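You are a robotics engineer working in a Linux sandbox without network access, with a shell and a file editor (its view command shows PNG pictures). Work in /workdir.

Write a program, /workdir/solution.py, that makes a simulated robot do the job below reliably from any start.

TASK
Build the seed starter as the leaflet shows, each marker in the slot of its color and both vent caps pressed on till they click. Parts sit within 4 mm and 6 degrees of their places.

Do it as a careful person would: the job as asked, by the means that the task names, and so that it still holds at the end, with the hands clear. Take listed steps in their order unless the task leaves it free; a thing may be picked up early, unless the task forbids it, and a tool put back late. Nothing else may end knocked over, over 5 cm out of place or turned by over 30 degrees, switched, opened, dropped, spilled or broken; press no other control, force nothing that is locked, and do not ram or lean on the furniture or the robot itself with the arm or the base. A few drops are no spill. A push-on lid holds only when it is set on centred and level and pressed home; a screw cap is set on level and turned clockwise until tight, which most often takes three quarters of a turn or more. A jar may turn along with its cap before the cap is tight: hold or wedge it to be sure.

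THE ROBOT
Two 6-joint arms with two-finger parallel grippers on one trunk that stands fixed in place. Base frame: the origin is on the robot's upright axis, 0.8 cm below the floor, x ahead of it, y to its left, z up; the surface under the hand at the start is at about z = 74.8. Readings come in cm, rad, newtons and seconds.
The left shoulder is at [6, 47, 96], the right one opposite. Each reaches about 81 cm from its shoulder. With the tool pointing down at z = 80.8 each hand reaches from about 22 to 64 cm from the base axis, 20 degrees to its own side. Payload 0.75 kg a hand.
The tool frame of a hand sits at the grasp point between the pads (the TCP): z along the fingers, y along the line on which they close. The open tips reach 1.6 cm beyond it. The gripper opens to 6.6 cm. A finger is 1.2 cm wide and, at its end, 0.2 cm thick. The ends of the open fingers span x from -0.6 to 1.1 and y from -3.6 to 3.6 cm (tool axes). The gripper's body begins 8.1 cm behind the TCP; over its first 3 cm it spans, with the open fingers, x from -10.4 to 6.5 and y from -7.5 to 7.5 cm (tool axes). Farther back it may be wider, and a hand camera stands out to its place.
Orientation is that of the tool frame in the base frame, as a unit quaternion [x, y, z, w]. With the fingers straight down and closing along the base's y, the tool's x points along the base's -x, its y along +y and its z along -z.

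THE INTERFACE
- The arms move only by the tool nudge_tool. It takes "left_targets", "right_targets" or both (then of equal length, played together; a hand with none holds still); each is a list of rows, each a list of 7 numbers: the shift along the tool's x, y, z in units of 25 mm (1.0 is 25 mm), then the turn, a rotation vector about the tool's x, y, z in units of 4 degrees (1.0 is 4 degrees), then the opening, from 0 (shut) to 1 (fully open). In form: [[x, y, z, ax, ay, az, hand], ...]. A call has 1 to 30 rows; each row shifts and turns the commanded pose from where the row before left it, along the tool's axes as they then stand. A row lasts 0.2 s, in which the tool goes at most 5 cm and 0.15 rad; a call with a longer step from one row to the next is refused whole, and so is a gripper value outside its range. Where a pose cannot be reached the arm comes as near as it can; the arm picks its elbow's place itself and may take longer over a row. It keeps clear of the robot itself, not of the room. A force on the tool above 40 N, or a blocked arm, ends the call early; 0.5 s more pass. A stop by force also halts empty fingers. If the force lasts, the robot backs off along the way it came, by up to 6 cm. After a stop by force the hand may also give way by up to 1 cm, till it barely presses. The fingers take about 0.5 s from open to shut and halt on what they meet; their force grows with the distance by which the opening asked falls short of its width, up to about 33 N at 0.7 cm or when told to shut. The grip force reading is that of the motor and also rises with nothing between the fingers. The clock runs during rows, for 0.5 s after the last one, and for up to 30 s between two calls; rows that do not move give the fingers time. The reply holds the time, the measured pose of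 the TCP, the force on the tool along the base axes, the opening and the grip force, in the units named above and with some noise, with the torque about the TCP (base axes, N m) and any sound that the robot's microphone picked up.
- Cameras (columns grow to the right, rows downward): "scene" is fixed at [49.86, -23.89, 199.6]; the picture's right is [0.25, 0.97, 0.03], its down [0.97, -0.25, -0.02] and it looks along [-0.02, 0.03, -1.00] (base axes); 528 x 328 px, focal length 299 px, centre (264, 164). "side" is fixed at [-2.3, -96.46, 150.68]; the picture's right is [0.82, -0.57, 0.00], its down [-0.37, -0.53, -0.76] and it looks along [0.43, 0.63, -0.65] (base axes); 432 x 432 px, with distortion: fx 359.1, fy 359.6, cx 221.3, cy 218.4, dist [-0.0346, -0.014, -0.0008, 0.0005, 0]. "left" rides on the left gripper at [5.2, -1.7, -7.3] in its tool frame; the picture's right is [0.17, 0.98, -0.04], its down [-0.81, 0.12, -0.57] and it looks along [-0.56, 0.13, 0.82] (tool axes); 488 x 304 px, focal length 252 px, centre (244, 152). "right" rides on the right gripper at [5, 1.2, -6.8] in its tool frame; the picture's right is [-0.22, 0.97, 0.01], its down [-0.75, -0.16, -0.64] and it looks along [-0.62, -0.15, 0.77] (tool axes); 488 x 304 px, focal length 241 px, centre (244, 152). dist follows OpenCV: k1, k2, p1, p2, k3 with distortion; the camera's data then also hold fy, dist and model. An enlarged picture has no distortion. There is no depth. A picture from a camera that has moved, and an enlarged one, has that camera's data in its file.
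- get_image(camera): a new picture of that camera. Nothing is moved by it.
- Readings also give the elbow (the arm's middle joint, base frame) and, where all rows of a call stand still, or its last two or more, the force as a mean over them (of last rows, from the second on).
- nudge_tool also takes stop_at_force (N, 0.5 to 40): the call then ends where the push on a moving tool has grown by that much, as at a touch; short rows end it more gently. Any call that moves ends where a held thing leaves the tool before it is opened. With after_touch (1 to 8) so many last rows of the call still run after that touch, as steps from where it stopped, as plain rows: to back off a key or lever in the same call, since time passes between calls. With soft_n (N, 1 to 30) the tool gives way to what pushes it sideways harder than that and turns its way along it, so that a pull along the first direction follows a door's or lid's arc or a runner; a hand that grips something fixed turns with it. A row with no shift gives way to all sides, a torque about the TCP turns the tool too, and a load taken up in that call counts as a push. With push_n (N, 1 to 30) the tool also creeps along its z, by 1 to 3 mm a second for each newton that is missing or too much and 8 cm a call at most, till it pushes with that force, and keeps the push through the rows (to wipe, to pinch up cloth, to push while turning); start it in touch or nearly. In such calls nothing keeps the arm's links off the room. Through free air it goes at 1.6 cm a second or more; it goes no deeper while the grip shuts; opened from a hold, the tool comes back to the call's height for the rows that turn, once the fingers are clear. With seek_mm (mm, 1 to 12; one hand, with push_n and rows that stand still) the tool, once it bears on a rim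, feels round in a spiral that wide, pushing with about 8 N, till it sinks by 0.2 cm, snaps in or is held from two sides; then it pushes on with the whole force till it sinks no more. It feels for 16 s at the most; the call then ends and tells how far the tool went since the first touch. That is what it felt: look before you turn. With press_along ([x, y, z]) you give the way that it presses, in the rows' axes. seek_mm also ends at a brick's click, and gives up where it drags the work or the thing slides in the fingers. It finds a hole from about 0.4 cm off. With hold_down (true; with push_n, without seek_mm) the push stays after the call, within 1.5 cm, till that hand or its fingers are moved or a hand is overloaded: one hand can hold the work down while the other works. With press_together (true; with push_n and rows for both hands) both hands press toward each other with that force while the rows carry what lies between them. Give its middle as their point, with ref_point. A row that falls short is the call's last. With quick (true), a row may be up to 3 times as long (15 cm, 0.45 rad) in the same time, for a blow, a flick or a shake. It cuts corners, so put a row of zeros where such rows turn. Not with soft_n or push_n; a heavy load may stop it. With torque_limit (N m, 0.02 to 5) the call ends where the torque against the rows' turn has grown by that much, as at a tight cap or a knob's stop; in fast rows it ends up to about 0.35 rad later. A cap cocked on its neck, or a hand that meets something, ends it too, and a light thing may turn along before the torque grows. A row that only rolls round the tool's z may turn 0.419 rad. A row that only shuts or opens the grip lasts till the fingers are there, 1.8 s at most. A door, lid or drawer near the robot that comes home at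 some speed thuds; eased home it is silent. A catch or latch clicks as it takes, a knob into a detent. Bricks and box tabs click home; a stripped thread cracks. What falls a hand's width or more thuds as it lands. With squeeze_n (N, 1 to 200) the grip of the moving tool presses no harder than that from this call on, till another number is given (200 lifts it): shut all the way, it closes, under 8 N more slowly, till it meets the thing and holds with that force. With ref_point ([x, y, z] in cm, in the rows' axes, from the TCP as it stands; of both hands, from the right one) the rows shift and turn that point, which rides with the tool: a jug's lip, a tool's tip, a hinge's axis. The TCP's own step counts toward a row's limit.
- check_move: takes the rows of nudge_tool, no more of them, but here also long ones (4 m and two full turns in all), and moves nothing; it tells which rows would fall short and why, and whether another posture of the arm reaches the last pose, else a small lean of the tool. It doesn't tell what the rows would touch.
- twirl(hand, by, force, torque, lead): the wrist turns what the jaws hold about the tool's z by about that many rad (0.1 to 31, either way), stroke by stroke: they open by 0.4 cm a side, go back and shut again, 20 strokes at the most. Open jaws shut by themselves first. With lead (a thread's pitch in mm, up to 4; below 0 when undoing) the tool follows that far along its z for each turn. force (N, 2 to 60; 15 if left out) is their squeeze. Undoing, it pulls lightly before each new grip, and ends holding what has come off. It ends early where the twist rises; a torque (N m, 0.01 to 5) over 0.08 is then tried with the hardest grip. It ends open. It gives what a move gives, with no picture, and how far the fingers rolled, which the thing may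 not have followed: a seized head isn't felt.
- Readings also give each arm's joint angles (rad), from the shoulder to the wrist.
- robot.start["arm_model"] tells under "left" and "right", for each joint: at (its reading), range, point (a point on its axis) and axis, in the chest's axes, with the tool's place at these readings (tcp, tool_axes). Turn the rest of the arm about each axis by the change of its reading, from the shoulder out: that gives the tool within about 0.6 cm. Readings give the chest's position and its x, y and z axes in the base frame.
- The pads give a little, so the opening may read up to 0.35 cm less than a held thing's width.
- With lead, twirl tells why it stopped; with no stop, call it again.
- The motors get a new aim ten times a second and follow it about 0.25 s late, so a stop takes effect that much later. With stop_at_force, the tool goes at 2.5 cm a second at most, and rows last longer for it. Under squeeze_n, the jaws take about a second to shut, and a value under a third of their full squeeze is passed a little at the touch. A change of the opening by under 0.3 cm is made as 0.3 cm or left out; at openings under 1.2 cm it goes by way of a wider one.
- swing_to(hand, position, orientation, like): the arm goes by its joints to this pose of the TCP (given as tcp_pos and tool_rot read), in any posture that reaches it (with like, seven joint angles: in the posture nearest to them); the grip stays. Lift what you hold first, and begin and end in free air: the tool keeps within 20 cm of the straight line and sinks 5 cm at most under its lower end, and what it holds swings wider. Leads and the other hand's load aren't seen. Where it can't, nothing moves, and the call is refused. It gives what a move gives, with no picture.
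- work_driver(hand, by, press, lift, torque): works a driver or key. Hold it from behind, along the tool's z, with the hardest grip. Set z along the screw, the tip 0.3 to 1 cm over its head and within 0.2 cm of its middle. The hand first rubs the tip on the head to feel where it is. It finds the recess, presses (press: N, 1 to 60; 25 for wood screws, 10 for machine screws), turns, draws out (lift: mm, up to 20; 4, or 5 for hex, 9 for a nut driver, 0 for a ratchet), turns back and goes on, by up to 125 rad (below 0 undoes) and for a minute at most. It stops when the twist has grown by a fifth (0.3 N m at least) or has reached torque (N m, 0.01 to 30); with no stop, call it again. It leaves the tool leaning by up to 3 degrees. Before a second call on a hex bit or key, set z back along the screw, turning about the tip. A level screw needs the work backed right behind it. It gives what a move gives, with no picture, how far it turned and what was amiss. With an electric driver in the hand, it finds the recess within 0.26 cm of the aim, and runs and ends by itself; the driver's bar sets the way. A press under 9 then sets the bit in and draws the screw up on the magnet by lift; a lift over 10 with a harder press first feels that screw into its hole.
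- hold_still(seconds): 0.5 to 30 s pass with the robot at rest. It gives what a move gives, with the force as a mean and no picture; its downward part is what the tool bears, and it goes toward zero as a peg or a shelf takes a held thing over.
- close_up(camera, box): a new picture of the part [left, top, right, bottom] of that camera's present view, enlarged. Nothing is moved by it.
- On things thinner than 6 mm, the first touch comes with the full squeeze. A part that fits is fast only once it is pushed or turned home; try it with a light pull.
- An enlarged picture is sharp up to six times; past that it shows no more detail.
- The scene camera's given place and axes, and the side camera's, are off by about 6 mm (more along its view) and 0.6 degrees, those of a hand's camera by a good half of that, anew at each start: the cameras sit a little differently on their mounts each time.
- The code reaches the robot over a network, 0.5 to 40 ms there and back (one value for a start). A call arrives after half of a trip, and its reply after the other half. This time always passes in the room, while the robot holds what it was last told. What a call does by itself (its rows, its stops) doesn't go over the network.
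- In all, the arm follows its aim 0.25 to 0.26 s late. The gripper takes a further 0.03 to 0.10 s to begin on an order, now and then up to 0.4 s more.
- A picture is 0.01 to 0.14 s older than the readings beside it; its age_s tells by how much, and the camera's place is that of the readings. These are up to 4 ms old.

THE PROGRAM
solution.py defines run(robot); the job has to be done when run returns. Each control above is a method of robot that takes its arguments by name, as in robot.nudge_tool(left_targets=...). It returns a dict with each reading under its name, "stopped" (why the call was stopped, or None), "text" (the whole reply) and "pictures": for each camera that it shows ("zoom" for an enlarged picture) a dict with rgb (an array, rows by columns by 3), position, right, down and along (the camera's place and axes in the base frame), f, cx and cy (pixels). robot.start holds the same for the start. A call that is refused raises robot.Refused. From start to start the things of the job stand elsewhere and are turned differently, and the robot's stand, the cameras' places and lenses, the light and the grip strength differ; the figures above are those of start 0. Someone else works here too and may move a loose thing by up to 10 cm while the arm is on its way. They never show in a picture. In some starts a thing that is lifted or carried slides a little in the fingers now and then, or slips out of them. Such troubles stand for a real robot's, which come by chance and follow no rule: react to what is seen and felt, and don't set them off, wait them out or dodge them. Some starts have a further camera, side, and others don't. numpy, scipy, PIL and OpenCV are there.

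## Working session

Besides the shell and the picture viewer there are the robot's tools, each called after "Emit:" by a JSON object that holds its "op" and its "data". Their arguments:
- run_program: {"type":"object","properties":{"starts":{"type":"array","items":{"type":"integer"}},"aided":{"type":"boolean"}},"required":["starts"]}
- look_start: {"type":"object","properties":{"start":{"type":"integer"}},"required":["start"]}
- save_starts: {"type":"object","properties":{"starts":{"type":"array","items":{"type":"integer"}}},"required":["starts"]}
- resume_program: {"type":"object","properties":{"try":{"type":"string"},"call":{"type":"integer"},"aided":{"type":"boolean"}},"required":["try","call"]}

Start 0 reads:
clock: 0.0
left_tcp_pos: [34.9, 4.94, 99.95]
left_tool_rot: [0.003, 1.0, 0.01, -0.008]
left_force: [-0.3, 0.1, 0.2]
left_ft_torque: [0.03, 0.04, 0.03]
left_width: 6.6
left_finger_force: 0.0
left_joint angles: [0.969, 0.59, 0.0, 0.906, 0.002, 1.672, 0.962]
left_elbow: [18.28, 29.2, 117.61]
right_tcp_pos: [37.47, -26.46, 106.06]
right_tool_rot: [-0.002, 1.0, -0.006, -0.009]
right_force: [-0.4, 0.1, -0.5]
right_ft_torque: [-0.01, 0.0, -0.04]
right_width: 6.6
right_finger_force: 0.2
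right_joint angles: [0.578, 0.068, 0.0, 1.485, 0.0, 1.609, 0.574]
right_elbow: [12.71, -42.63, 125.51]
chest position: [-0.0, -0.0, 96.01]
chest axes: [[1.0, 0.0, 0.0], [0.0, 1.0, 0.0], [0.0, 0.0, 1.0]]
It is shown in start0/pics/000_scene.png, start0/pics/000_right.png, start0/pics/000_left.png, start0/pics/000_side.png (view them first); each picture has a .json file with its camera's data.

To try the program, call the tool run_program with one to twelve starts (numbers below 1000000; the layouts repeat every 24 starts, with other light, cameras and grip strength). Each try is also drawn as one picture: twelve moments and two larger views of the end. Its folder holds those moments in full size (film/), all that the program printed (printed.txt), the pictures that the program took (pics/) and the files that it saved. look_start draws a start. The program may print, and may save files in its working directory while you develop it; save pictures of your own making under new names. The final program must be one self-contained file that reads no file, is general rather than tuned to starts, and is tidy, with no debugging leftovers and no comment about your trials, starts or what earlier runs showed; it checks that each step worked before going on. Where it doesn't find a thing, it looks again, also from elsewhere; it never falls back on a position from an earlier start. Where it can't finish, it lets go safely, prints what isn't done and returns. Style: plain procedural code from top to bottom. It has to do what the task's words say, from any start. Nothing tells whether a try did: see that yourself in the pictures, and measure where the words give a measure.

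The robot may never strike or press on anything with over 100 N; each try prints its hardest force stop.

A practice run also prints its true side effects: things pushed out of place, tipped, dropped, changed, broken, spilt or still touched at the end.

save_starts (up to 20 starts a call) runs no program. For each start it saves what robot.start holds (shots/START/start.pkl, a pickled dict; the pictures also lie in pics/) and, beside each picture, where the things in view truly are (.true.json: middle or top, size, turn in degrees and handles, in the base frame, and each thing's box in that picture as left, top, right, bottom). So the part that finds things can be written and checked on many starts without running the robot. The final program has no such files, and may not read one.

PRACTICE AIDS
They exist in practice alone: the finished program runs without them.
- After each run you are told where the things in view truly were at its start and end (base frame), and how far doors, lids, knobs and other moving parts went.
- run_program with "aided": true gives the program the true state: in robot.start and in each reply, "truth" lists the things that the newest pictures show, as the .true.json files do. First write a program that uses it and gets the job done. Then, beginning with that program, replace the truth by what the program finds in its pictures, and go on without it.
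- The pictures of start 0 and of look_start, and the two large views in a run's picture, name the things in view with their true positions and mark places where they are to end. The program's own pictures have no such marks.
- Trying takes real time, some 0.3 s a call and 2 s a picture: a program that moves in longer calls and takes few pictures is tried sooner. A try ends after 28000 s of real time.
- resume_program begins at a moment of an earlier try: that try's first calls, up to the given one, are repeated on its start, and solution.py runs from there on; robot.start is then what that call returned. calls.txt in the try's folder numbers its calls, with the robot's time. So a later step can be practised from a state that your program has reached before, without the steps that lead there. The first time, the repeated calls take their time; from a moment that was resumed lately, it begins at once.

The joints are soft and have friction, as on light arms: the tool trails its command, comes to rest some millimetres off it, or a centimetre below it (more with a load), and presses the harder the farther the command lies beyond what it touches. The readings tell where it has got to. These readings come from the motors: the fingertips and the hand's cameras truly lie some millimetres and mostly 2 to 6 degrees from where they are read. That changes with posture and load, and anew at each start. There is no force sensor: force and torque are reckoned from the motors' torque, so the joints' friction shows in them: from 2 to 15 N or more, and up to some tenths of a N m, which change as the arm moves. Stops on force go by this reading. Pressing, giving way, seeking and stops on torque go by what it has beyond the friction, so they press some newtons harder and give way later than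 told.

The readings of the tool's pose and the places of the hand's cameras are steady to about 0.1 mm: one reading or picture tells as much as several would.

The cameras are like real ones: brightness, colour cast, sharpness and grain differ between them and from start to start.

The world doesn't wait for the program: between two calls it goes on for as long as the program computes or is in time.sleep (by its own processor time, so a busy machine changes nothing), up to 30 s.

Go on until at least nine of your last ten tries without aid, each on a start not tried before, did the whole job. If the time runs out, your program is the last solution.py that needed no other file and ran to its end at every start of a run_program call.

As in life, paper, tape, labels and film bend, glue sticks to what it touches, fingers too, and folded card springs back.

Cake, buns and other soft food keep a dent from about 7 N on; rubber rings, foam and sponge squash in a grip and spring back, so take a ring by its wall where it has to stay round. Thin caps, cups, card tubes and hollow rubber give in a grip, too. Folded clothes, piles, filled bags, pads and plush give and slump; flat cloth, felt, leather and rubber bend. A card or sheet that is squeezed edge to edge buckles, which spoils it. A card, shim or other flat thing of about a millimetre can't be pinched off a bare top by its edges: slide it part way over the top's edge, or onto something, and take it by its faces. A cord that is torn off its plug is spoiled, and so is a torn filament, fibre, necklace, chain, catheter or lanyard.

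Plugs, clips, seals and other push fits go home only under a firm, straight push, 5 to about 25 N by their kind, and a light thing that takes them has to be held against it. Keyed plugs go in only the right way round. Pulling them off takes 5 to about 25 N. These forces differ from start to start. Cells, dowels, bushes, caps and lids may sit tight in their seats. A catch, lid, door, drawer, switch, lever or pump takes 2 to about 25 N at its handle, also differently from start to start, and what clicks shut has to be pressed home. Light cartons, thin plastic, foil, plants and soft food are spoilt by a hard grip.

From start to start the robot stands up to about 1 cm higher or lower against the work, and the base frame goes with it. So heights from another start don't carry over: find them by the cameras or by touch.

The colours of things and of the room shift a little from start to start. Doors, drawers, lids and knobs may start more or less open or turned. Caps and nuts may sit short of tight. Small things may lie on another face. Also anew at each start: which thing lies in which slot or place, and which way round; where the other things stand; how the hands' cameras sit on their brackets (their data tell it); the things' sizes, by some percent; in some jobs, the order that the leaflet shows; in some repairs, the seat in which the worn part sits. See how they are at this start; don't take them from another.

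```bash
cd /workdir; ls -laR . | head -60; cat start0/pics/*.json
```

```text
.:
total 16
drwxr-xr-x  4 agent agent 4096 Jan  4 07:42 .
drwxr-xr-x 22 root  root  4096 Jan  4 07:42 ..
drwxr-xr-x  2 agent agent 4096 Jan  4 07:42 pics
drwxr-xr-x  3 agent agent 4096 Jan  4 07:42 start0

./pics:
total 8
drwxr-xr-x 2 agent agent 4096 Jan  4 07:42 .
drwxr-xr-x 4 agent agent 4096 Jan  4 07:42 ..

./start0:
total 12
drwxr-xr-x 3 agent agent 4096 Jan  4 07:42 .
drwxr-xr-x 4 agent agent 4096 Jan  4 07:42 ..
drwxr-xr-x 2 agent agent 4096 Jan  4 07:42 pics

./start0/pics:
total 936
drwxr-xr-x 2 agent agent   4096 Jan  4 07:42 .
drwxr-xr-x 3 agent agent   4096 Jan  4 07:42 ..
-rw-r--r-- 1 agent agent    193 Jan  1  1970 000_left.json
-rw-r--r-- 1 agent agent 195438 Jan  1  1970 000_left.png
-rw-r--r-- 1 agent agent    197 Jan  1  1970 000_right.json
-rw-r--r-- 1 agent agent 201714 Jan  1  1970 000_right.png
-rw-r--r-- 1 agent agent    198 Jan  1  1970 000_scene.json
-rw-r--r-- 1 agent agent 249247 Jan  1  1970 000_scene.png
-rw-r--r-- 1 agent agent    274 Jan  1  1970 000_side.json
-rw-r--r-- 1 agent agent 280376 Jan  1  1970 000_side.png
{"position": [29.88, 3.03, 107.11], "right": [-0.1651, 0.9845, 0.06], "down": [0.8226, 0.1038, 0.5592], "along": [0.5442, 0.1417, -0.8269], "f": 252.1, "cx": 244.0, "cy": 152.0, "age_s": 0.029}{"position": [32.54, -25.25, 112.93], "right": [0.219, 0.9753, -0.0304], "down": [0.7622, -0.1515, 0.6294], "along": [0.6093, -0.161, -0.7765], "f": 241.1, "cx": 244.0, "cy": 152.0, "age_s": 0.025}{"position": [49.86, -23.89, 199.6], "right": [0.2473, 0.9686, 0.0262], "down": [0.9688, -0.2468, -0.0231], "along": [-0.0159, 0.0311, -0.9994], "f": 298.9, "cx": 264.0, "cy": 164.0, "age_s": 0.048}{"position": [-2.3, -96.46, 150.68], "right": [0.823, -0.5681, 0.0],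 "down": [-0.3669, -0.5316, -0.7634], "along": [0.4336, 0.6283, -0.6459], "f": 359.1, "cx": 221.3, "cy": 218.4, "fy": 359.6, "dist": [-0.0346, -0.014, -0.0008, 0.0005, 0], "model": "radial", "age_s": 0.055}
```

View /workdir/start0/pics/000_scene.png

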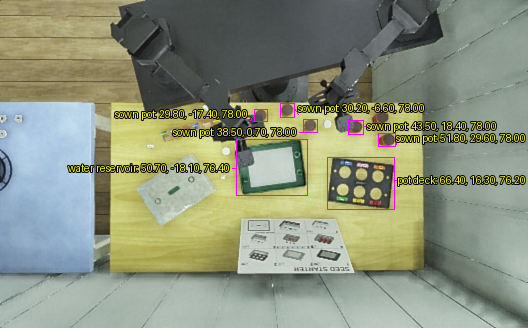

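View /workdir/start0/pics/000_right.png

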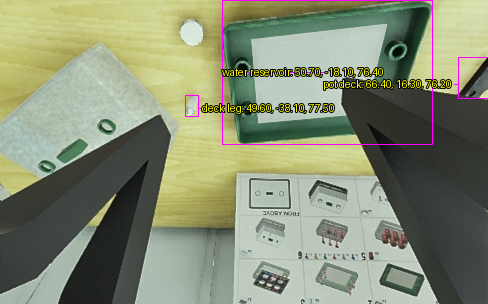

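View /workdir/start0/pics/000_left.png

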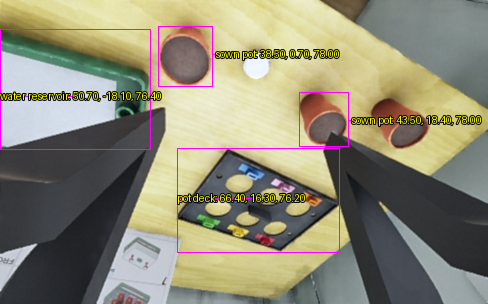

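View /workdir/start0/pics/000_side.png

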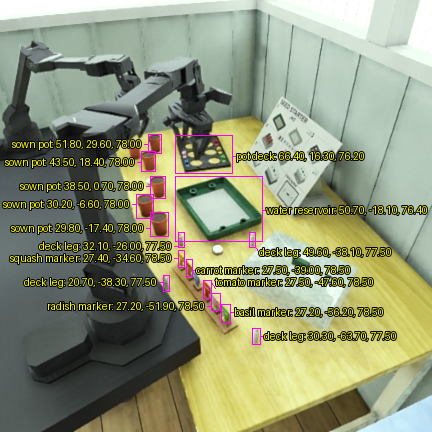

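Emit:
{"op": "save_starts", "data": {"starts": [0,1,2,3,4,5,6,7,8,9,10,11]}}

```text
shots/0: start.pkl, pics/000_scene.true.json, pics/000_right.true.json, pics/000_left.true.json, pics/000_side.true.json
shots/1: start.pkl, pics/000_scene.true.json, pics/000_right.true.json, pics/000_left.true.json, pics/000_side.true.json
shots/2: start.pkl, pics/000_scene.true.json, pics/000_right.true.json, pics/000_left.true.json, pics/000_side.true.json
shots/3: start.pkl, pics/000_scene.true.json, pics/000_right.true.json, pics/000_left.true.json, pics/000_side.true.json
shots/4: start.pkl, pics/000_scene.true.json, pics/000_right.true.json, pics/000_left.true.json, pics/000_side.true.json
shots/5: start.pkl, pics/000_scene.true.json, pics/000_right.true.json, pics/000_left.true.json, pics/000_side.true.json
shots/6: start.pkl, pics/000_scene.true.json, pics/000_right.true.json, pics/000_left.true.json, pics/000_side.true.json
shots/7: start.pkl, pics/000_scene.true.json, pics/000_right.true.json, pics/000_left.true.json, pics/000_side.true.json
shots/8: start.pkl, pics/000_scene.true.json, pics/000_right.true.json, pics/000_left.true.json, pics/000_side.true.json
shots/9: start.pkl, pics/000_scene.true.json, pics/000_right.true.json, pics/000_left.true.json, pics/000_side.true.json
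shots/10: start.pkl, pics/000_scene.true.json, pics/000_right.true.json, pics/000_left.true.json, pics/000_side.true.json
shots/11: start.pkl, pics/000_scene.true.json, pics/000_right.true.json, pics/000_left.true.json, pics/000_side.true.json
```

```bash
cd /workdir; ls -R shots | head -40; cat shots/0/pics/*scene*.true.json; nproc; free -g; python3 -c "import cv2,numpy,scipy,sys;print(cv2.__version__,numpy.__version__,scipy.__version__,sys.version)"; pip list 2>/dev/null
```

```text
shots:
0
1
10
11
2
3
4
5
6
7
8
9

shots/0:
pics
start.pkl

shots/0/pics:
000_left.json
000_left.png
000_left.true.json
000_right.json
000_right.png
000_right.true.json
000_scene.json
000_scene.png
000_scene.true.json
000_side.json
000_side.png
000_side.true.json

shots/1:
pics
start.pkl

shots/1/pics:
000_left.json
000_left.png
000_left.true.json
{"time_s": 0.0, "things": [{"name": "water reservoir", "centre": [50.7, -18.1, 76.4], "size": [26.7, 19.5, 3.1], "yaw": 83.0, "tilt": 0, "foot_top_z": [74.8, 77.9], "box": [236, 139, 307, 195]}, {"name": "deck leg", "centre": [49.6, -38.1, 77.5], "size": [1.4, 1.4, 5.3], "yaw": 176.0, "tilt": 0, "foot_top_z": [74.8, 80.2]}, {"name": "deck leg", "centre": [30.3, -63.7, 77.5], "size": [1.4, 1.4, 5.3], "yaw": -38.0, "tilt": 0, "foot_top_z": [74.8, 80.2]}, {"name": "deck leg", "centre": [20.7, -38.3, 77.5], "size": [1.4, 1.4, 5.3], "yaw": -16.0, "tilt": 0, "foot_top_z": [74.8, 80.2]}, {"name": "deck leg", "centre": [32.1, -26.0, 77.5], "size": [1.4, 1.4, 5.3], "yaw": -179.0, "tilt": 0, "foot_top_z": [74.8, 80.2]}, {"name": "pot deck", "centre": [66.4, 16.3, 76.2], "size": [25.7, 18.5, 2.7], "yaw": -112.0, "tilt": 0, "foot_top_z": [74.8, 77.5], "box": [327, 157, 394, 209]}, {"name": "sown pot", "centre": [30.2, -6.6, 78.0], "size": [5.1, 5.1, 6.4], "yaw":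 16.0, "tilt": 0, "foot_top_z": [74.8, 81.2], "box": [280, 103, 294, 117]}, {"name": "tomato marker", "centre": [27.5, -47.6, 78.5], "size": [3.1, 0.3, 5.8], "yaw": -90.0, "tilt": 3, "foot_top_z": [75.6, 81.4]}, {"name": "sown pot", "centre": [51.8, 29.6, 78.0], "size": [5.1, 5.1, 6.4], "yaw": 41.0, "tilt": 0, "foot_top_z": [74.8, 81.2], "box": [378, 133, 395, 146]}, {"name": "squash marker", "centre": [27.4, -34.6, 78.5], "size": [3.1, 0.3, 5.8], "yaw": -90.0, "tilt": 3, "foot_top_z": [75.6, 81.4]}, {"name": "sown pot", "centre": [38.5, 0.7, 78.0], "size": [5.1, 5.1, 6.4], "yaw": 3.0, "tilt": 0, "foot_top_z": [74.8, 81.2], "box": [303, 119, 317, 132]}, {"name": "basil marker", "centre": [27.2, -56.2, 78.5], "size": [3.1, 0.3, 5.8], "yaw": -90.0, "tilt": 3, "foot_top_z": [75.6, 81.4]}, {"name": "sown pot", "centre": [29.8, -17.4, 78.0], "size": [5.1, 5.1, 6.4], "yaw": -32.0, "tilt": 0, "foot_top_z": [74.8, 81.2], "box": [254, 109, 267, 121]}, {"name": "carrot marker", "centre": [27.5, -39.0, 78.5], "size": [3.1, 0.3, 5.8], "yaw": -90.0, "tilt": 3, "foot_top_z": [75.6, 81.4]}, {"name": "sown pot", "centre": [43.5, 18.4, 78.0], "size": [5.1, 5.1, 6.4], "yaw": 70.0, "tilt": 0, "foot_top_z": [74.8, 81.2], "box": [348, 120, 363, 134]}, {"name": "radish marker", "centre": [27.2, -51.9, 78.5], "size": [3.1, 0.3, 5.8], "yaw": -90.0, "tilt": 3, "foot_top_z": [75.6, 81.4]}]}2
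               total        used        free      shared  buff/cache   available
Mem:               3           0           3           0           0           3
Swap:              0           0           0
4.12.0 2.3.5 1.16.1 3.13.15 (main, Aug  5 2026, 12:25:43) [GCC 15.3.0]
```

Emit:
{"op": "save_starts", "data": {"starts": [12,13,14,15,16,17,18,19,20,21,22,23]}}

```text
shots/12: start.pkl, pics/000_scene.true.json, pics/000_right.true.json, pics/000_left.true.json, pics/000_side.true.json
shots/13: start.pkl, pics/000_scene.true.json, pics/000_right.true.json, pics/000_left.true.json, pics/000_side.true.json
shots/14: start.pkl, pics/000_scene.true.json, pics/000_right.true.json, pics/000_left.true.json, pics/000_side.true.json
shots/15: start.pkl, pics/000_scene.true.json, pics/000_right.true.json, pics/000_left.true.json, pics/000_side.true.json
shots/16: start.pkl, pics/000_scene.true.json, pics/000_right.true.json, pics/000_left.true.json, pics/000_side.true.json
shots/17: start.pkl, pics/000_scene.true.json, pics/000_right.true.json, pics/000_left.true.json, pics/000_side.true.json
shots/18: start.pkl, pics/000_scene.true.json, pics/000_right.true.json, pics/000_left.true.json, pics/000_side.true.json
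shots/19: start.pkl, pics/000_scene.true.json, pics/000_right.true.json, pics/000_left.true.json, pics/000_side.true.json
shots/20: start.pkl, pics/000_scene.true.json, pics/000_right.true.json, pics/000_left.true.json, pics/000_side.true.json
shots/21: start.pkl, pics/000_scene.true.json, pics/000_right.true.json, pics/000_left.true.json, pics/000_side.true.json
shots/22: start.pkl, pics/000_scene.true.json, pics/000_right.true.json, pics/000_left.true.json, pics/000_side.true.json
shots/23: start.pkl, pics/000_scene.true.json, pics/000_right.true.json, pics/000_left.true.json, pics/000_side.true.json
```

```bash
cd /workdir; python3 -c "
import pickle,json,glob
d=pickle.load(open('shots/0/start.pkl','rb'))
for k,v in d.items():
    if k=='pictures':
        for c,p in v.items(): print(c,{a:(b if a!='rgb' else b.shape) for a,b in p.items()})
    else: print(k,v)
for s in range(0,4):
    seen=set()
    print('---',s)
    for f in glob.glob(f'shots/{s}/pics/*.true.json'):
        for t in json.load(open(f))['things']:
            t.pop('box',None)
            seen.add(json.dumps(t))
    for x in sorted(seen): print(x)
"; python3 -c "import torch" ; python3 -c "import matplotlib"; python3 -c "import sklearn"; python3 -c "import numba"; which gcc
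```

```text
stopped None
text clock: 0.0
left_tcp_pos: [34.9, 4.94, 99.95]
left_tool_rot: [0.003, 1.0, 0.01, -0.008]
left_force: [-0.3, 0.1, 0.2]
left_ft_torque: [0.03, 0.04, 0.03]
left_width: 6.6
left_finger_force: 0.0
left_joint angles: [0.969, 0.59, 0.0, 0.906, 0.002, 1.672, 0.962]
left_elbow: [18.28, 29.2, 117.61]
right_tcp_pos: [37.47, -26.46, 106.06]
right_tool_rot: [-0.002, 1.0, -0.006, -0.009]
right_force: [-0.4, 0.1, -0.5]
right_ft_torque: [-0.01, 0.0, -0.04]
right_width: 6.6
right_finger_force: 0.2
right_joint angles: [0.578, 0.068, 0.0, 1.485, 0.0, 1.609, 0.574]
right_elbow: [12.71, -42.63, 125.51]
chest position: [-0.0, -0.0, 96.01]
chest axes: [[1.0, 0.0, 0.0], [0.0, 1.0, 0.0], [0.0, 0.0, 1.0]]
clock 0.0
left_tcp_pos [34.9, 4.94, 99.95]
left_tool_rot [0.003, 1.0, 0.01, -0.008]
left_force [-0.3, 0.1, 0.2]
left_ft_torque [0.03, 0.04, 0.03]
left_width 6.6
left_finger_force 0.0
left_joint angles [0.969, 0.59, 0.0, 0.906, 0.002, 1.672, 0.962]
left_elbow [18.28, 29.2, 117.61]
right_tcp_pos [37.47, -26.46, 106.06]
right_tool_rot [-0.002, 1.0, -0.006, -0.009]
right_force [-0.4, 0.1, -0.5]
right_ft_torque [-0.01, 0.0, -0.04]
right_width 6.6
right_finger_force 0.2
right_joint angles [0.578, 0.068, 0.0, 1.485, 0.0, 1.609, 0.574]
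right_elbow [12.71, -42.63, 125.51]
chest position [-0.0, -0.0, 96.01]
chest axes [[1.0, 0.0, 0.0], [0.0, 1.0, 0.0], [0.0, 0.0, 1.0]]
scene {'position': array([ 49.86, -23.89, 199.6 ]), 'right': array([0.2473, 0.9686, 0.0262]), 'down': array([ 0.9688, -0.2468, -0.0231]), 'along': array([-0.0159,  0.0311, -0.9994]), 'f': 298.9, 'cx': 264.0, 'cy': 164.0, 'age_s': 0.048, 'rgb': (328, 528, 3)}
right {'position': array([ 32.54, -25.25, 112.93]), 'right': array([ 0.219 ,  0.9753, -0.0304]), 'down': array([ 0.7622, -0.1515,  0.6294]), 'along': array([ 0.6093, -0.161 , -0.7765]), 'f': 241.1, 'cx': 244.0, 'cy': 152.0, 'age_s': 0.025, 'rgb': (304, 488, 3)}
left {'position': array([ 29.88,   3.03, 107.11]), 'right': array([-0.1651,  0.9845,  0.06  ]), 'down': array([0.8226, 0.1038, 0.5592]), 'along': array([ 0.5442,  0.1417, -0.8269]), 'f': 252.1, 'cx': 244.0, 'cy': 152.0, 'age_s': 0.029, 'rgb': (304, 488, 3)}
side {'position': array([ -2.3 , -96.46, 150.68]), 'right': array([ 0.823 , -0.5681,  0.    ]), 'down': array([-0.3669, -0.5316, -0.7634]), 'along': array([ 0.4336,  0.6283, -0.6459]), 'f': 359.1, 'cx': 221.3, 'cy': 218.4, 'fy': 359.6, 'dist': array([-0.0346, -0.014 , -0.0008,  0.0005,  0.    ]), 'model': 'radial', 'age_s': 0.055, 'rgb': (432, 432, 3)}
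arm_model {'left': {'at': [0.96831, 0.58922, 0.0, 0.90583, 0.00175, 1.6729, 0.96115], 'range': [[-3.05433, 3.05433], [-1.81514, 1.22173], [0.0, 0.0], [0.03491, 3.10669], [-3.05433, 3.05433], [-1.8326, 2.19911], [-3.05433, 3.05433]], 'point': [[6.0, 47.0, -4.81], [6.0, 47.0, 0.0], [6.0, 47.0, 0.0], [18.25, 29.18, 21.63], [29.55, 12.75, 23.15], [35.2, 4.54, 23.91], [35.03, 4.75, 13.43]], 'axis': [[0.0, 0.0, -1.0], [0.8239, 0.5667, 0.0], [0.0, 0.0, 0.0], [0.8239, 0.5667, 0.0], [-0.565, 0.8216, -0.0758], [0.824, 0.5666, -0.0017], [0.0162, -0.0206, 0.9997]], 'slides': [False, False, False, False, False, False, False], 'tcp': [34.89, 4.95, 3.94], 'tool_axes': [[-0.9999, 0.0065, 0.0155], [0.0068, 0.9998, 0.0205], [-0.0154, 0.0206, -0.9997]]}, 'right': {'at': [0.5784, 0.06859, 0.0, 1.48545, 0.0, 1.60919, 0.57334], 'range': [[-3.05433, 3.05433], [-1.81514, 1.22173], [0.0, 0.0], [0.03491, 3.10669], [-3.05433, 3.05433], [-1.8326, 2.19911], [-3.05433, 3.05433]], 'point': [[6.0, -47.0, -4.8], [6.0, -47.0, 0.0], [6.0, -47.0, 0.0], [12.7, -42.63, 29.52], [29.44, -31.69, 29.86], [37.81, -26.23, 30.02], [37.62, -26.35, 19.55]], 'axis': [[0.0, 0.0, 1.0], [-0.5467, 0.8373, 0.0], [0.0, 0.0, 0.0], [-0.5467, 0.8373, 0.0], [0.8372, 0.5466, 0.0167], [-0.5467, 0.8373, 0.0], [-0.0182, -0.0119, -0.9998]], 'slides': [False, False, False, False, False, False, False], 'tcp': [37.46, -26.47, 10.05], 'tool_axes': [[-0.9998, -0.0041, 0.0175], [-0.0043, 0.9999, -0.0118], [-0.0174, -0.0119, -0.9998]]}}
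--- 0
{"name": "basil marker", "centre": [27.2, -56.2, 78.5], "size": [3.1, 0.3, 5.8], "yaw": -90.0, "tilt": 3, "foot_top_z": [75.6, 81.4]}
{"name": "carrot marker", "centre": [27.5, -39.0, 78.5], "size": [3.1, 0.3, 5.8], "yaw": -90.0, "tilt": 3, "foot_top_z": [75.6, 81.4]}
{"name": "deck leg", "centre": [20.7, -38.3, 77.5], "size": [1.4, 1.4, 5.3], "yaw": -16.0, "tilt": 0, "foot_top_z": [74.8, 80.2]}
{"name": "deck leg", "centre": [30.3, -63.7, 77.5], "size": [1.4, 1.4, 5.3], "yaw": -38.0, "tilt": 0, "foot_top_z": [74.8, 80.2]}
{"name": "deck leg", "centre": [32.1, -26.0, 77.5], "size": [1.4, 1.4, 5.3], "yaw": -179.0, "tilt": 0, "foot_top_z": [74.8, 80.2]}
{"name": "deck leg", "centre": [49.6, -38.1, 77.5], "size": [1.4, 1.4, 5.3], "yaw": 176.0, "tilt": 0, "foot_top_z": [74.8, 80.2]}
{"name": "pot deck", "centre": [66.4, 16.3, 76.2], "size": [25.7, 18.5, 2.7], "yaw": -112.0, "tilt": 0, "foot_top_z": [74.8, 77.5]}
{"name": "radish marker", "centre": [27.2, -51.9, 78.5], "size": [3.1, 0.3, 5.8], "yaw": -90.0, "tilt": 3, "foot_top_z": [75.6, 81.4]}
{"name": "sown pot", "centre": [29.8, -17.4, 78.0], "size": [5.1, 5.1, 6.4], "yaw": -32.0, "tilt": 0, "foot_top_z": [74.8, 81.2]}
{"name": "sown pot", "centre": [30.2, -6.6, 78.0], "size": [5.1, 5.1, 6.4], "yaw": 16.0, "tilt": 0, "foot_top_z": [74.8, 81.2]}
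{"name": "sown pot", "centre": [38.5, 0.7, 78.0], "size": [5.1, 5.1, 6.4], "yaw": 3.0, "tilt": 0, "foot_top_z": [74.8, 81.2]}
{"name": "sown pot", "centre": [43.5, 18.4, 78.0], "size": [5.1, 5.1, 6.4], "yaw": 70.0, "tilt": 0, "foot_top_z": [74.8, 81.2]}
{"name": "sown pot", "centre": [51.8, 29.6, 78.0], "size": [5.1, 5.1, 6.4], "yaw": 41.0, "tilt": 0, "foot_top_z": [74.8, 81.2]}
{"name": "squash marker", "centre": [27.4, -34.6, 78.5], "size": [3.1, 0.3, 5.8], "yaw": -90.0, "tilt": 3, "foot_top_z": [75.6, 81.4]}
{"name": "tomato marker", "centre": [27.5, -47.6, 78.5], "size": [3.1, 0.3, 5.8], "yaw": -90.0, "tilt": 3, "foot_top_z": [75.6, 81.4]}
{"name": "water reservoir", "centre": [50.7, -18.1, 76.4], "size": [26.7, 19.5, 3.1], "yaw": 83.0, "tilt": 0, "foot_top_z": [74.8, 77.9]}
--- 1
{"name": "basil marker", "centre": [47.4, -44.2, 77.2], "size": [2.8, 0.3, 5.3], "yaw": -69.0, "tilt": 3, "foot_top_z": [74.5, 79.8]}
{"name": "carrot marker", "centre": [41.9, -29.3, 77.2], "size": [2.8, 0.3, 5.3], "yaw": -69.0, "tilt": 3, "foot_top_z": [74.5, 79.8]}
{"name": "deck leg", "centre": [38.0, -32.1, 76.2], "size": [1.3, 1.3, 4.9], "yaw": -177.0, "tilt": 0, "foot_top_z": [73.7, 78.7]}
{"name": "deck leg", "centre": [38.4, -14.7, 76.2], "size": [1.3, 1.3, 4.9], "yaw": -141.0, "tilt": 0, "foot_top_z": [73.7, 78.7]}
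{"name": "deck leg", "centre": [39.0, -39.8, 76.2], "size": [1.3, 1.3, 4.9], "yaw": -147.0, "tilt": 0, "foot_top_z": [73.7, 78.7]}
{"name": "deck leg", "centre": [45.5, -17.0, 76.2], "size": [1.3, 1.3, 4.9], "yaw": -149.0, "tilt": 0, "foot_top_z": [73.7, 78.7]}
{"name": "pot deck", "centre": [64.5, 32.2, 75.0], "size": [23.7, 17.1, 2.5], "yaw": -69.0, "tilt": 0, "foot_top_z": [73.7, 76.2]}
{"name": "radish marker", "centre": [45.9, -40.5, 77.2], "size": [2.8, 0.3, 5.3], "yaw": -69.0, "tilt": 3, "foot_top_z": [74.5, 79.8]}
{"name": "sown pot", "centre": [29.0, 38.0, 76.7], "size": [4.7, 4.7, 5.9], "yaw": -142.0, "tilt": 0, "foot_top_z": [73.7, 79.6]}
{"name": "sown pot", "centre": [33.6, 25.9, 76.7], "size": [4.7, 4.7, 5.9], "yaw": 4.0, "tilt": 0, "foot_top_z": [73.7, 79.6]}
{"name": "sown pot", "centre": [36.5, 14.7, 76.7], "size": [4.7, 4.7, 5.9], "yaw": -12.0, "tilt": 0, "foot_top_z": [73.7, 79.6]}
{"name": "sown pot", "centre": [47.1, 26.7, 76.7], "size": [4.7, 4.7, 5.9], "yaw": -57.0, "tilt": 0, "foot_top_z": [73.7, 79.6]}
{"name": "sown pot", "centre": [48.4, 17.0, 76.7], "size": [4.7, 4.7, 5.9], "yaw": 171.0, "tilt": 0, "foot_top_z": [73.7, 79.6]}
{"name": "squash marker", "centre": [40.5, -25.6, 77.2], "size": [2.8, 0.3, 5.3], "yaw": -69.0, "tilt": 3, "foot_top_z": [74.5, 79.8]}
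{"name": "tomato marker", "centre": [44.8, -36.7, 77.2], "size": [2.8, 0.3, 5.3], "yaw": -69.0, "tilt": 3, "foot_top_z": [74.5, 79.8]}
{"name": "water reservoir", "centre": [55.4, -1.9, 75.2], "size": [24.6, 18.0, 2.8], "yaw": 21.0, "tilt": 0, "foot_top_z": [73.7, 76.6]}
--- 2
{"name": "basil marker", "centre": [30.5, -50.0, 78.0], "size": [2.8, 0.3, 5.2], "yaw": -105.0, "tilt": 3, "foot_top_z": [75.4, 80.6]}
{"name": "carrot marker", "centre": [34.7, -35.0, 78.0], "size": [2.8, 0.3, 5.2], "yaw": -105.0, "tilt": 3, "foot_top_z": [75.4, 80.6]}
{"name": "deck leg", "centre": [26.9, -25.6, 77.0], "size": [1.3, 1.3, 4.8], "yaw": -137.0, "tilt": 0, "foot_top_z": [74.6, 79.4]}
{"name": "deck leg", "centre": [31.4, -1.4, 77.0], "size": [1.3, 1.3, 4.8], "yaw": -83.0, "tilt": 0, "foot_top_z": [74.6, 79.4]}
{"name": "deck leg", "centre": [35.9, -26.1, 77.0], "size": [1.3, 1.3, 4.8], "yaw": -24.0, "tilt": 0, "foot_top_z": [74.6, 79.4]}
{"name": "deck leg", "centre": [37.9, -52.7, 77.0], "size": [1.3, 1.3, 4.8], "yaw": 111.0, "tilt": 0, "foot_top_z": [74.6, 79.4]}
{"name": "pot deck", "centre": [66.0, 20.7, 75.8], "size": [23.2, 16.7, 2.4], "yaw": 1.0, "tilt": 0, "foot_top_z": [74.6, 77.0]}
{"name": "radish marker", "centre": [31.5, -46.3, 78.0], "size": [2.8, 0.3, 5.2], "yaw": -103.0, "tilt": 3, "foot_top_z": [75.4, 80.6]}
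{"name": "sown pot", "centre": [31.3, 6.8, 77.5], "size": [4.6, 4.6, 5.7], "yaw": 161.0, "tilt": 0, "foot_top_z": [74.6, 80.4]}
{"name": "sown pot", "centre": [31.7, 17.2, 77.5], "size": [4.6, 4.6, 5.7], "yaw": -30.0, "tilt": 0, "foot_top_z": [74.6, 80.4]}
{"name": "sown pot", "centre": [35.1, 30.2, 77.5], "size": [4.6, 4.6, 5.7], "yaw": 158.0, "tilt": 0, "foot_top_z": [74.6, 80.4]}
{"name": "sown pot", "centre": [40.2, 8.8, 77.5], "size": [4.6, 4.6, 5.7], "yaw": -101.0, "tilt": 0, "foot_top_z": [74.6, 80.4]}
{"name": "sown pot", "centre": [61.4, -16.8, 77.5], "size": [4.6, 4.6, 5.7], "yaw": 52.0, "tilt": 0, "foot_top_z": [74.6, 80.4]}
{"name": "squash marker", "centre": [35.7, -31.3, 78.0], "size": [2.8, 0.3, 5.2], "yaw": -105.0, "tilt": 3, "foot_top_z": [75.4, 80.6]}
{"name": "tomato marker", "centre": [32.7, -42.6, 78.0], "size": [2.8, 0.3, 5.2], "yaw": -105.0, "tilt": 3, "foot_top_z": [75.4, 80.6]}
{"name": "water reservoir", "centre": [44.3, -9.4, 76.0], "size": [24.1, 17.6, 2.8], "yaw": -110.0, "tilt": 0, "foot_top_z": [74.6, 77.4]}
--- 3
{"name": "basil marker", "centre": [47.6, -41.9, 77.6], "size": [3.0, 0.3, 5.6], "yaw": -99.0, "tilt": 3, "foot_top_z": [74.8, 80.4]}
{"name": "carrot marker", "centre": [50.4, -25.2, 77.6], "size": [3.0, 0.3, 5.6], "yaw": -99.0, "tilt": 3, "foot_top_z": [74.8, 80.4]}
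{"name": "deck leg", "centre": [36.6, -28.3, 76.6], "size": [1.4, 1.4, 5.2], "yaw": -8.0, "tilt": 0, "foot_top_z": [74.0, 79.2]}
{"name": "deck leg", "centre": [38.9, -18.1, 76.6], "size": [1.4, 1.4, 5.2], "yaw": 126.0, "tilt": 0, "foot_top_z": [74.0, 79.2]}
{"name": "deck leg", "centre": [56.4, -34.0, 76.6], "size": [1.4, 1.4, 5.2], "yaw": -105.0, "tilt": 0, "foot_top_z": [74.0, 79.2]}
{"name": "deck leg", "centre": [64.9, 1.1, 76.6], "size": [1.4, 1.4, 5.2], "yaw": 59.0, "tilt": 0, "foot_top_z": [74.0, 79.2]}
{"name": "pot deck", "centre": [47.8, 32.6, 75.3], "size": [25.2, 18.1, 2.6], "yaw": -84.0, "tilt": 0, "foot_top_z": [74.0, 76.6]}
{"name": "radish marker", "centre": [48.2, -37.7, 77.6], "size": [3.0, 0.3, 5.6], "yaw": -99.0, "tilt": 3, "foot_top_z": [74.8, 80.4]}
{"name": "sown pot", "centre": [25.8, 38.6, 77.1], "size": [5.0, 5.0, 6.2], "yaw": 17.0, "tilt": 0, "foot_top_z": [74.0, 80.2]}
{"name": "sown pot", "centre": [26.5, 27.7, 77.1], "size": [5.0, 5.0, 6.2], "yaw": -105.0, "tilt": 0, "foot_top_z": [74.0, 80.2]}
{"name": "sown pot", "centre": [29.7, 5.2, 77.1], "size": [5.0, 5.0, 6.2], "yaw": 78.0, "tilt": 0, "foot_top_z": [74.0, 80.2]}
{"name": "sown pot", "centre": [32.7, 19.1, 77.1], "size": [5.0, 5.0, 6.2], "yaw": -87.0, "tilt": 0, "foot_top_z": [74.0, 80.2]}
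{"name": "sown pot", "centre": [60.2, 15.5, 77.1], "size": [5.0, 5.0, 6.2], "yaw": 73.0, "tilt": 0, "foot_top_z": [74.0, 80.2]}
{"name": "squash marker", "centre": [51.1, -21.0, 77.6], "size": [3.0, 0.3, 5.6], "yaw": -99.0, "tilt": 3, "foot_top_z": [74.8, 80.4]}
{"name": "tomato marker", "centre": [49.2, -33.6, 77.6], "size": [3.0, 0.3, 5.6], "yaw": -99.0, "tilt": 3, "foot_top_z": [74.8, 80.4]}
{"name": "water reservoir", "centre": [44.9, -0.2, 75.5], "size": [26.2, 19.1, 3.0], "yaw": -88.0, "tilt": 0, "foot_top_z": [74.0, 77.0]}Traceback (most recent call last):
  File "<string>", line 1, in <module>
    import torch
ModuleNotFoundError: No module named 'torch'
Traceback (most recent call last):
  File "<string>", line 1, in <module>
    import matplotlib
ModuleNotFoundError: No module named 'matplotlib'
Traceback (most recent call last):
  File "<string>", line 1, in <module>
    import sklearn
ModuleNotFoundError: No module named 'sklearn'
Traceback (most recent call last):
  File "<string>", line 1, in <module>
    import numba
ModuleNotFoundError: No module named 'numba'
which: no gcc in (/usr/local/sbin:/usr/local/bin:/usr/sbin:/usr/bin:/sbin:/bin)
```

```bash
cd /workdir; cat > solution.py <<'EOF'
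import numpy as np, time
from PIL import Image
def run(robot):
    print([k for k in dir(robot) if not k.startswith('_')])
    print(robot.start.get('truth'))
    for i,(cam,box) in enumerate([('scene',[230,205,362,287]),('scene',[235,210,305,255]),('scene',[285,210,355,255]),('scene',[235,235,305,280]),('scene',[285,235,355,280]),
      ('scene',[228,135,316,200]),('scene',[320,150,408,215]),('scene',[130,150,225,230]),('side',[240,90,350,210]),('side',[160,225,270,350]),('side',[170,165,270,250]),('side',[160,115,240,185]),('side',[120,125,190,245]),('side',[235,220,355,335]),
      ('left',[170,140,345,260]),('right',[215,0,440,150]),('right',[0,35,210,200]),('right',[230,170,420,304])]):
        r=robot.close_up(camera=cam,box=box)
        p=r['pictures']['zoom']
        print(i,cam,box,r.get('clock'),list(r.keys()),{a:(b if a!='rgb' else b.shape) for a,b in p.items()})
        if i in (0,7): print(r['text'], r.get('truth'))
EOF
python3 - <<'EOF'
from PIL import Image
import pickle
for k in range(2):
    im=Image.new('RGB',(528*3,328*4))
    for i in range(12):
        d=pickle.load(open(f'/workdir/shots/{i+12*k}/start.pkl','rb'))
        im.paste(Image.fromarray(d['pictures']['scene']['rgb']),((i%3)*528,(i//3)*328))
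        print(i+12*k,{c:(p['rgb'].shape,p['f'],p.get('dist')) for c,p in d['pictures'].items()}, d['pictures']['scene']['position'])
    im.save(f'/workdir/pics/all{k}.png')
EOF
```

```text
0 {'scene': ((328, 528, 3), 298.9, None), 'right': ((304, 488, 3), 241.1, None), 'left': ((304, 488, 3), 252.1, None), 'side': ((432, 432, 3), 359.1, array([-0.0346, -0.014 , -0.0008,  0.0005,  0.    ]))} [ 49.86 -23.89 199.6 ]
1 {'scene': ((328, 528, 3), 410.5, None), 'right': ((304, 488, 3), 225.9, None), 'left': ((304, 488, 3), 227.8, None), 'side': ((432, 432, 3), 338.3, array([-0.0605,  0.0236, -0.0002, -0.0012,  0.    ]))} [ 24.58 -24.81 188.43]
2 {'scene': ((328, 528, 3), 336.2, None), 'right': ((304, 488, 3), 209.9, None), 'left': ((304, 488, 3), 254.6, None), 'side': ((432, 432, 3), 424.9, array([-0.0618,  0.0163, -0.001 , -0.0004,  0.    ]))} [ 50.76 -12.61 184.93]
3 {'scene': ((328, 528, 3), 316.7, None), 'right': ((304, 488, 3), 213.5, None), 'left': ((304, 488, 3), 238.0, None), 'side': ((432, 432, 3), 381.4, array([-0.0653,  0.0134,  0.0004, -0.0006,  0.    ]))} [ 26.64 -21.76 180.05]
4 {'scene': ((328, 528, 3), 362.1, None), 'right': ((304, 488, 3), 240.0, None), 'left': ((304, 488, 3), 241.3, None), 'side': ((432, 432, 3), 445.1, array([-0.071 , -0.0007,  0.0004,  0.0012,  0.    ]))} [ 55.57  -3.82 231.04]
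5 {'scene': ((328, 528, 3), 374.9, None), 'right': ((304, 488, 3), 245.4, None), 'left': ((304, 488, 3), 228.1, None), 'side': ((432, 432, 3), 311.4, array([-0.0196, -0.0054,  0.002 ,  0.0006,  0.    ]))} [ 44.65 -16.82 226.02]
6 {'scene': ((328, 528, 3), 430.4, None), 'right': ((304, 488, 3), 220.4, None), 'left': ((304, 488, 3), 259.4, None), 'side': ((432, 432, 3), 376.0, array([-0.0475,  0.0021,  0.0022,  0.0012,  0.    ]))} [ 15.7   44.42 219.18]
7 {'scene': ((328, 528, 3), 300.4, None), 'right': ((304, 488, 3), 230.2, None), 'left': ((304, 488, 3), 230.3, None), 'side': ((432, 432, 3), 354.1, array([-0.0307,  0.0037, -0.0007,  0.0001,  0.    ]))} [ 54.55   3.02 189.82]
8 {'scene': ((328, 528, 3), 429.5, None), 'right': ((304, 488, 3), 209.1, None), 'left': ((304, 488, 3), 256.2, None), 'side': ((432, 432, 3), 404.6, array([-0.0057, -0.0051, -0.0005, -0.0012,  0.    ]))} [ 62.66  -0.29 220.65]
9 {'scene': ((328, 528, 3), 448.7, None), 'right': ((304, 488, 3), 254.3, None), 'left': ((304, 488, 3), 216.2, None), 'side': ((432, 432, 3), 569.1, array([-0.0003,  0.0222,  0.0002,  0.0001,  0.    ]))} [ 23.38 -13.1  195.44]
10 {'scene': ((328, 528, 3), 435.8, None), 'right': ((304, 488, 3), 252.8, None), 'left': ((304, 488, 3), 254.4, None), 'side': ((432, 432, 3), 354.1, array([-0.0682,  0.0067, -0.0013, -0.0004,  0.    ]))} [ 80.16  -4.37 227.68]
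11 {'scene': ((328, 528, 3), 362.8, None), 'right': ((304, 488, 3), 210.4, None), 'left': ((304, 488, 3), 224.5, None), 'side': ((432, 432, 3), 331.1, array([-0.0424,  0.0224, -0.0003, -0.0009,  0.    ]))} [ 26.35 -39.95 187.79]
12 {'scene': ((328, 528, 3), 450.6, None), 'right': ((304, 488, 3), 235.9, None), 'left': ((304, 488, 3), 258.9, None), 'side': ((432, 432, 3), 393.3, array([-0.031 ,  0.0176, -0.0012, -0.    ,  0.    ]))} [  8.23  41.82 217.33]
13 {'scene': ((328, 528, 3), 397.3, None), 'right': ((304, 488, 3), 219.7, None), 'left': ((304, 488, 3), 246.2, None), 'side': ((432, 432, 3), 431.6, array([-0.0079, -0.0109,  0.0002,  0.0006,  0.    ]))} [ 70.72   4.59 180.58]
14 {'scene': ((328, 528, 3), 397.6, None), 'right': ((304, 488, 3), 237.0, None), 'left': ((304, 488, 3), 211.0, None), 'side': ((432, 432, 3), 450.9, array([-0.0405,  0.0115,  0.0008, -0.    ,  0.    ]))} [ 55.   -12.39 197.61]
15 {'scene': ((328, 528, 3), 288.0, None), 'right': ((304, 488, 3), 209.8, None), 'left': ((304, 488, 3), 228.7, None), 'side': ((432, 432, 3), 426.3, array([-0.0018,  0.0098, -0.0007,  0.0006,  0.    ]))} [ 13.8  -27.58 189.74]
16 {'scene': ((328, 528, 3), 391.6, None), 'right': ((304, 488, 3), 216.1, None), 'left': ((304, 488, 3), 215.7, None), 'side': ((432, 432, 3), 425.2, array([-0.0598,  0.003 , -0.0005,  0.0002,  0.    ]))} [ 65.93 -24.1  184.73]
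17 {'scene': ((328, 528, 3), 358.3, None), 'right': ((304, 488, 3), 230.5, None), 'left': ((304, 488, 3), 228.6, None), 'side': ((432, 432, 3), 427.7, array([-0.0734,  0.0101,  0.0006,  0.0002,  0.    ]))} [ 56.28   9.07 195.44]
18 {'scene': ((328, 528, 3), 289.9, None), 'right': ((304, 488, 3), 217.5, None), 'left': ((304, 488, 3), 256.0, None), 'side': ((432, 432, 3), 556.7, array([-0.0244, -0.0001, -0.0004,  0.001 ,  0.    ]))} [ 57.22 -20.22 187.2 ]
19 {'scene': ((328, 528, 3), 450.6, None), 'right': ((304, 488, 3), 231.9, None), 'left': ((304, 488, 3), 213.0, None), 'side': ((432, 432, 3), 361.0, array([-0.0328,  0.0118, -0.0007, -0.0007,  0.    ]))} [ 68.1  -27.28 226.51]
20 {'scene': ((328, 528, 3), 354.9, None), 'right': ((304, 488, 3), 252.2, None), 'left': ((304, 488, 3), 240.6, None), 'side': ((432, 432, 3), 567.9, array([-0.0024,  0.0171,  0.0002, -0.001 ,  0.    ]))} [ 19.94 -14.29 199.84]
21 {'scene': ((328, 528, 3), 450.6, None), 'right': ((304, 488, 3), 258.8, None), 'left': ((304, 488, 3), 236.6, None), 'side': ((432, 432, 3), 348.2, array([-0.0082, -0.0005, -0.0003,  0.001 ,  0.    ]))} [ 10.   -22.21 220.56]
22 {'scene': ((328, 528, 3), 450.6, None), 'right': ((304, 488, 3), 259.4, None), 'left': ((304, 488, 3), 237.6, None), 'side': ((432, 432, 3), 375.8, array([-0.0334,  0.0144, -0.0019,  0.0012,  0.    ]))} [ 12.37  -6.11 189.27]
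23 {'scene': ((328, 528, 3), 450.6, None), 'right': ((304, 488, 3), 255.5, None), 'left': ((304, 488, 3), 226.0, None), 'side': ((432, 432, 3), 334.9, array([-0.0078, -0.0011, -0.0009,  0.0004,  0.    ]))} [ 69.99  -6.26 228.29]
```

Emit:
{"op": "run_program", "data": {"starts": [0], "aided": true}}

```text
start 0: the program ran to its end; ended at 1 s after 18 calls; force stops 0; side effects: none; picture: runs/003_start0/film.png
truly, at the start (base frame, cm): water reservoir middle [50.7, -18.1, 76.4], turned 83.0 degrees; deck leg middle [49.6, -38.1, 77.5], turned 176.0 degrees; deck leg middle [30.3, -63.7, 77.5], turned -38.0 degrees; deck leg middle [20.7, -38.3, 77.5], turned -16.0 degrees; deck leg middle [32.1, -26.0, 77.5], turned -179.0 degrees; pot deck middle [66.4, 16.3, 76.2], turned -112.0 degrees; sown pot middle [30.2, -6.6, 78.0], turned 16.0 degrees; tomato marker middle [27.5, -47.6, 78.5], turned -90.0 degrees; sown pot middle [51.8, 29.6, 78.0], turned 41.0 degrees; squash marker middle [27.4, -34.6, 78.5], turned -90.0 degrees; sown pot middle [38.5, 0.7, 78.0], turned 3.0 degrees; basil marker middle [27.2, -56.2, 78.5], turned -90.0 degrees; sown pot middle [29.8, -17.4, 78.0], turned -32.0 degrees; carrot marker middle [27.5, -39.0, 78.5], turned -90.0 degrees; sown pot middle [43.5, 18.4, 78.0], turned 70.0 degrees; radish marker middle [27.2, -51.9, 78.5], turned -90.0 degrees
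truly, at the end (base frame, cm): water reservoir middle [50.7, -18.1, 76.4], turned 83.0 degrees; deck leg middle [49.6, -38.1, 77.5], turned 176.0 degrees; deck leg middle [30.3, -63.7, 77.5], turned -38.0 degrees; deck leg middle [20.7, -38.3, 77.5], turned -16.0 degrees; deck leg middle [32.1, -26.0, 77.5], turned -179.0 degrees; pot deck middle [66.4, 16.3, 76.2], turned -112.0 degrees; sown pot middle [30.2, -6.6, 78.0], turned 16.0 degrees; tomato marker middle [27.5, -47.6, 78.5], turned -90.0 degrees; sown pot middle [51.8, 29.6, 78.0], turned 41.0 degrees; squash marker middle [27.4, -34.6, 78.5], turned -90.0 degrees; sown pot middle [38.5, 0.7, 78.0], turned 3.0 degrees; basil marker middle [27.2, -56.2, 78.5], turned -90.0 degrees; sown pot middle [29.8, -17.4, 78.0], turned -32.0 degrees; carrot marker middle [27.5, -39.0, 78.5], turned -90.0 degrees; sown pot middle [43.5, 18.4, 78.0], turned 70.0 degrees; radish marker middle [27.2, -51.9, 78.5], turned -90.0 degrees
96.46, 150.68]), 'right': array([ 0.823 , -0.5681,  0.    ]), 'down': array([-0.3669, -0.5316, -0.7634]), 'along': array([ 0.4336,  0.6283, -0.6459]), 'f': 1931.1, 'cx': 331.0, 'cy': 584.1, 'age_s': 0.044, 'rgb': (432, 432, 3)}
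12 side [120, 125, 190, 245] None ['stopped', 'text', '3.59 times; it has an f, cx and cy of its own', 'truth', 'pictures'] {'position': array([ -2.3 , -96.46, 150.68]), 'right': array([ 0.823 , -0.5681,  0.    ]), 'down': array([-0.3669, -0.5316, -0.7634]), 'along': array([ 0.4336,  0.6283, -0.6459]), 'f': 1288.3, 'cx': 454.8, 'cy': 336.1, 'age_s': 0.041, 'rgb': (432, 432, 3)}
13 side [235, 220, 355, 335] None ['stopped', 'text', '3.56 times; it has an f, cx and cy of its own', 'truth', 'pictures'] {'position': array([ -2.3 , -96.46, 150.68]), 'right': array([ 0.823 , -0.5681,  0.    ]), 'down': array([-0.3669, -0.5316, -0.7634]), 'along': array([ 0.4336,  0.6283, -0.6459]), 'f': 1279.2, 'cx': -49.0, 'cy': 3.4, 'age_s': 0.047, 'rgb': (432, 432, 3)}
14 left [170, 140, 345, 260] None ['stopped', 'text', '2.53 times; it has an f, cx and cy of its own', 'truth', 'pictures'] {'position': array([ 29.85,   3.06, 107.13]), 'right': array([-0.165 ,  0.9842,  0.0633]), 'down': array([0.8244, 0.1024, 0.5567]), 'along': array([ 0.5414,  0.1441, -0.8283]), 'f': 638.6, 'cx': 209.8, 'cy': 30.4, 'age_s': 0.052, 'rgb': (304, 488, 3)}
15 right [215, 0, 440, 150] None ['stopped', 'text', '2.03 times; it has an f, cx and cy of its own', 'truth', 'pictures'] {'position': array([ 32.58, -25.24, 112.92]), 'right': array([ 0.219 ,  0.9753, -0.0279]), 'down': array([ 0.7607, -0.1528,  0.6309]), 'along': array([ 0.611 , -0.1594, -0.7754]), 'f': 488.5, 'cx': 74.8, 'cy': 308.1, 'age_s': 0.045, 'rgb': (304, 488, 3)}
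16 right [0, 35, 210, 200] None ['stopped', 'text', '1.84 times; it has an f, cx and cy of its own', 'truth', 'pictures'] {'position': array([ 32.58, -25.24, 112.92]), 'right': array([ 0.219 ,  0.9753, -0.0279]), 'down': array([ 0.7607, -0.1528,  0.6309]), 'along': array([ 0.611 , -0.1594, -0.7754]), 'f': 444.1, 'cx': 449.6, 'cy': 215.6, 'age_s': 0.041, 'rgb': (304, 488, 3)}
17 right [230, 170, 420, 304] None ['stopped', 'text', '2.27 times; it has an f, cx and cy of its own', 'truth', 'pictures'] {'position': array([ 32.58, -25.24, 112.92]), 'right': array([ 0.2191,  0.9753, -0.0278]), 'down': array([ 0.7606, -0.1529,  0.631 ]), 'along': array([ 0.6111, -0.1594, -0.7753]), 'f': 546.9, 'cx': 60.2, 'cy': -40.8, 'age_s': 0.048, 'rgb': (304, 488, 3)}
```

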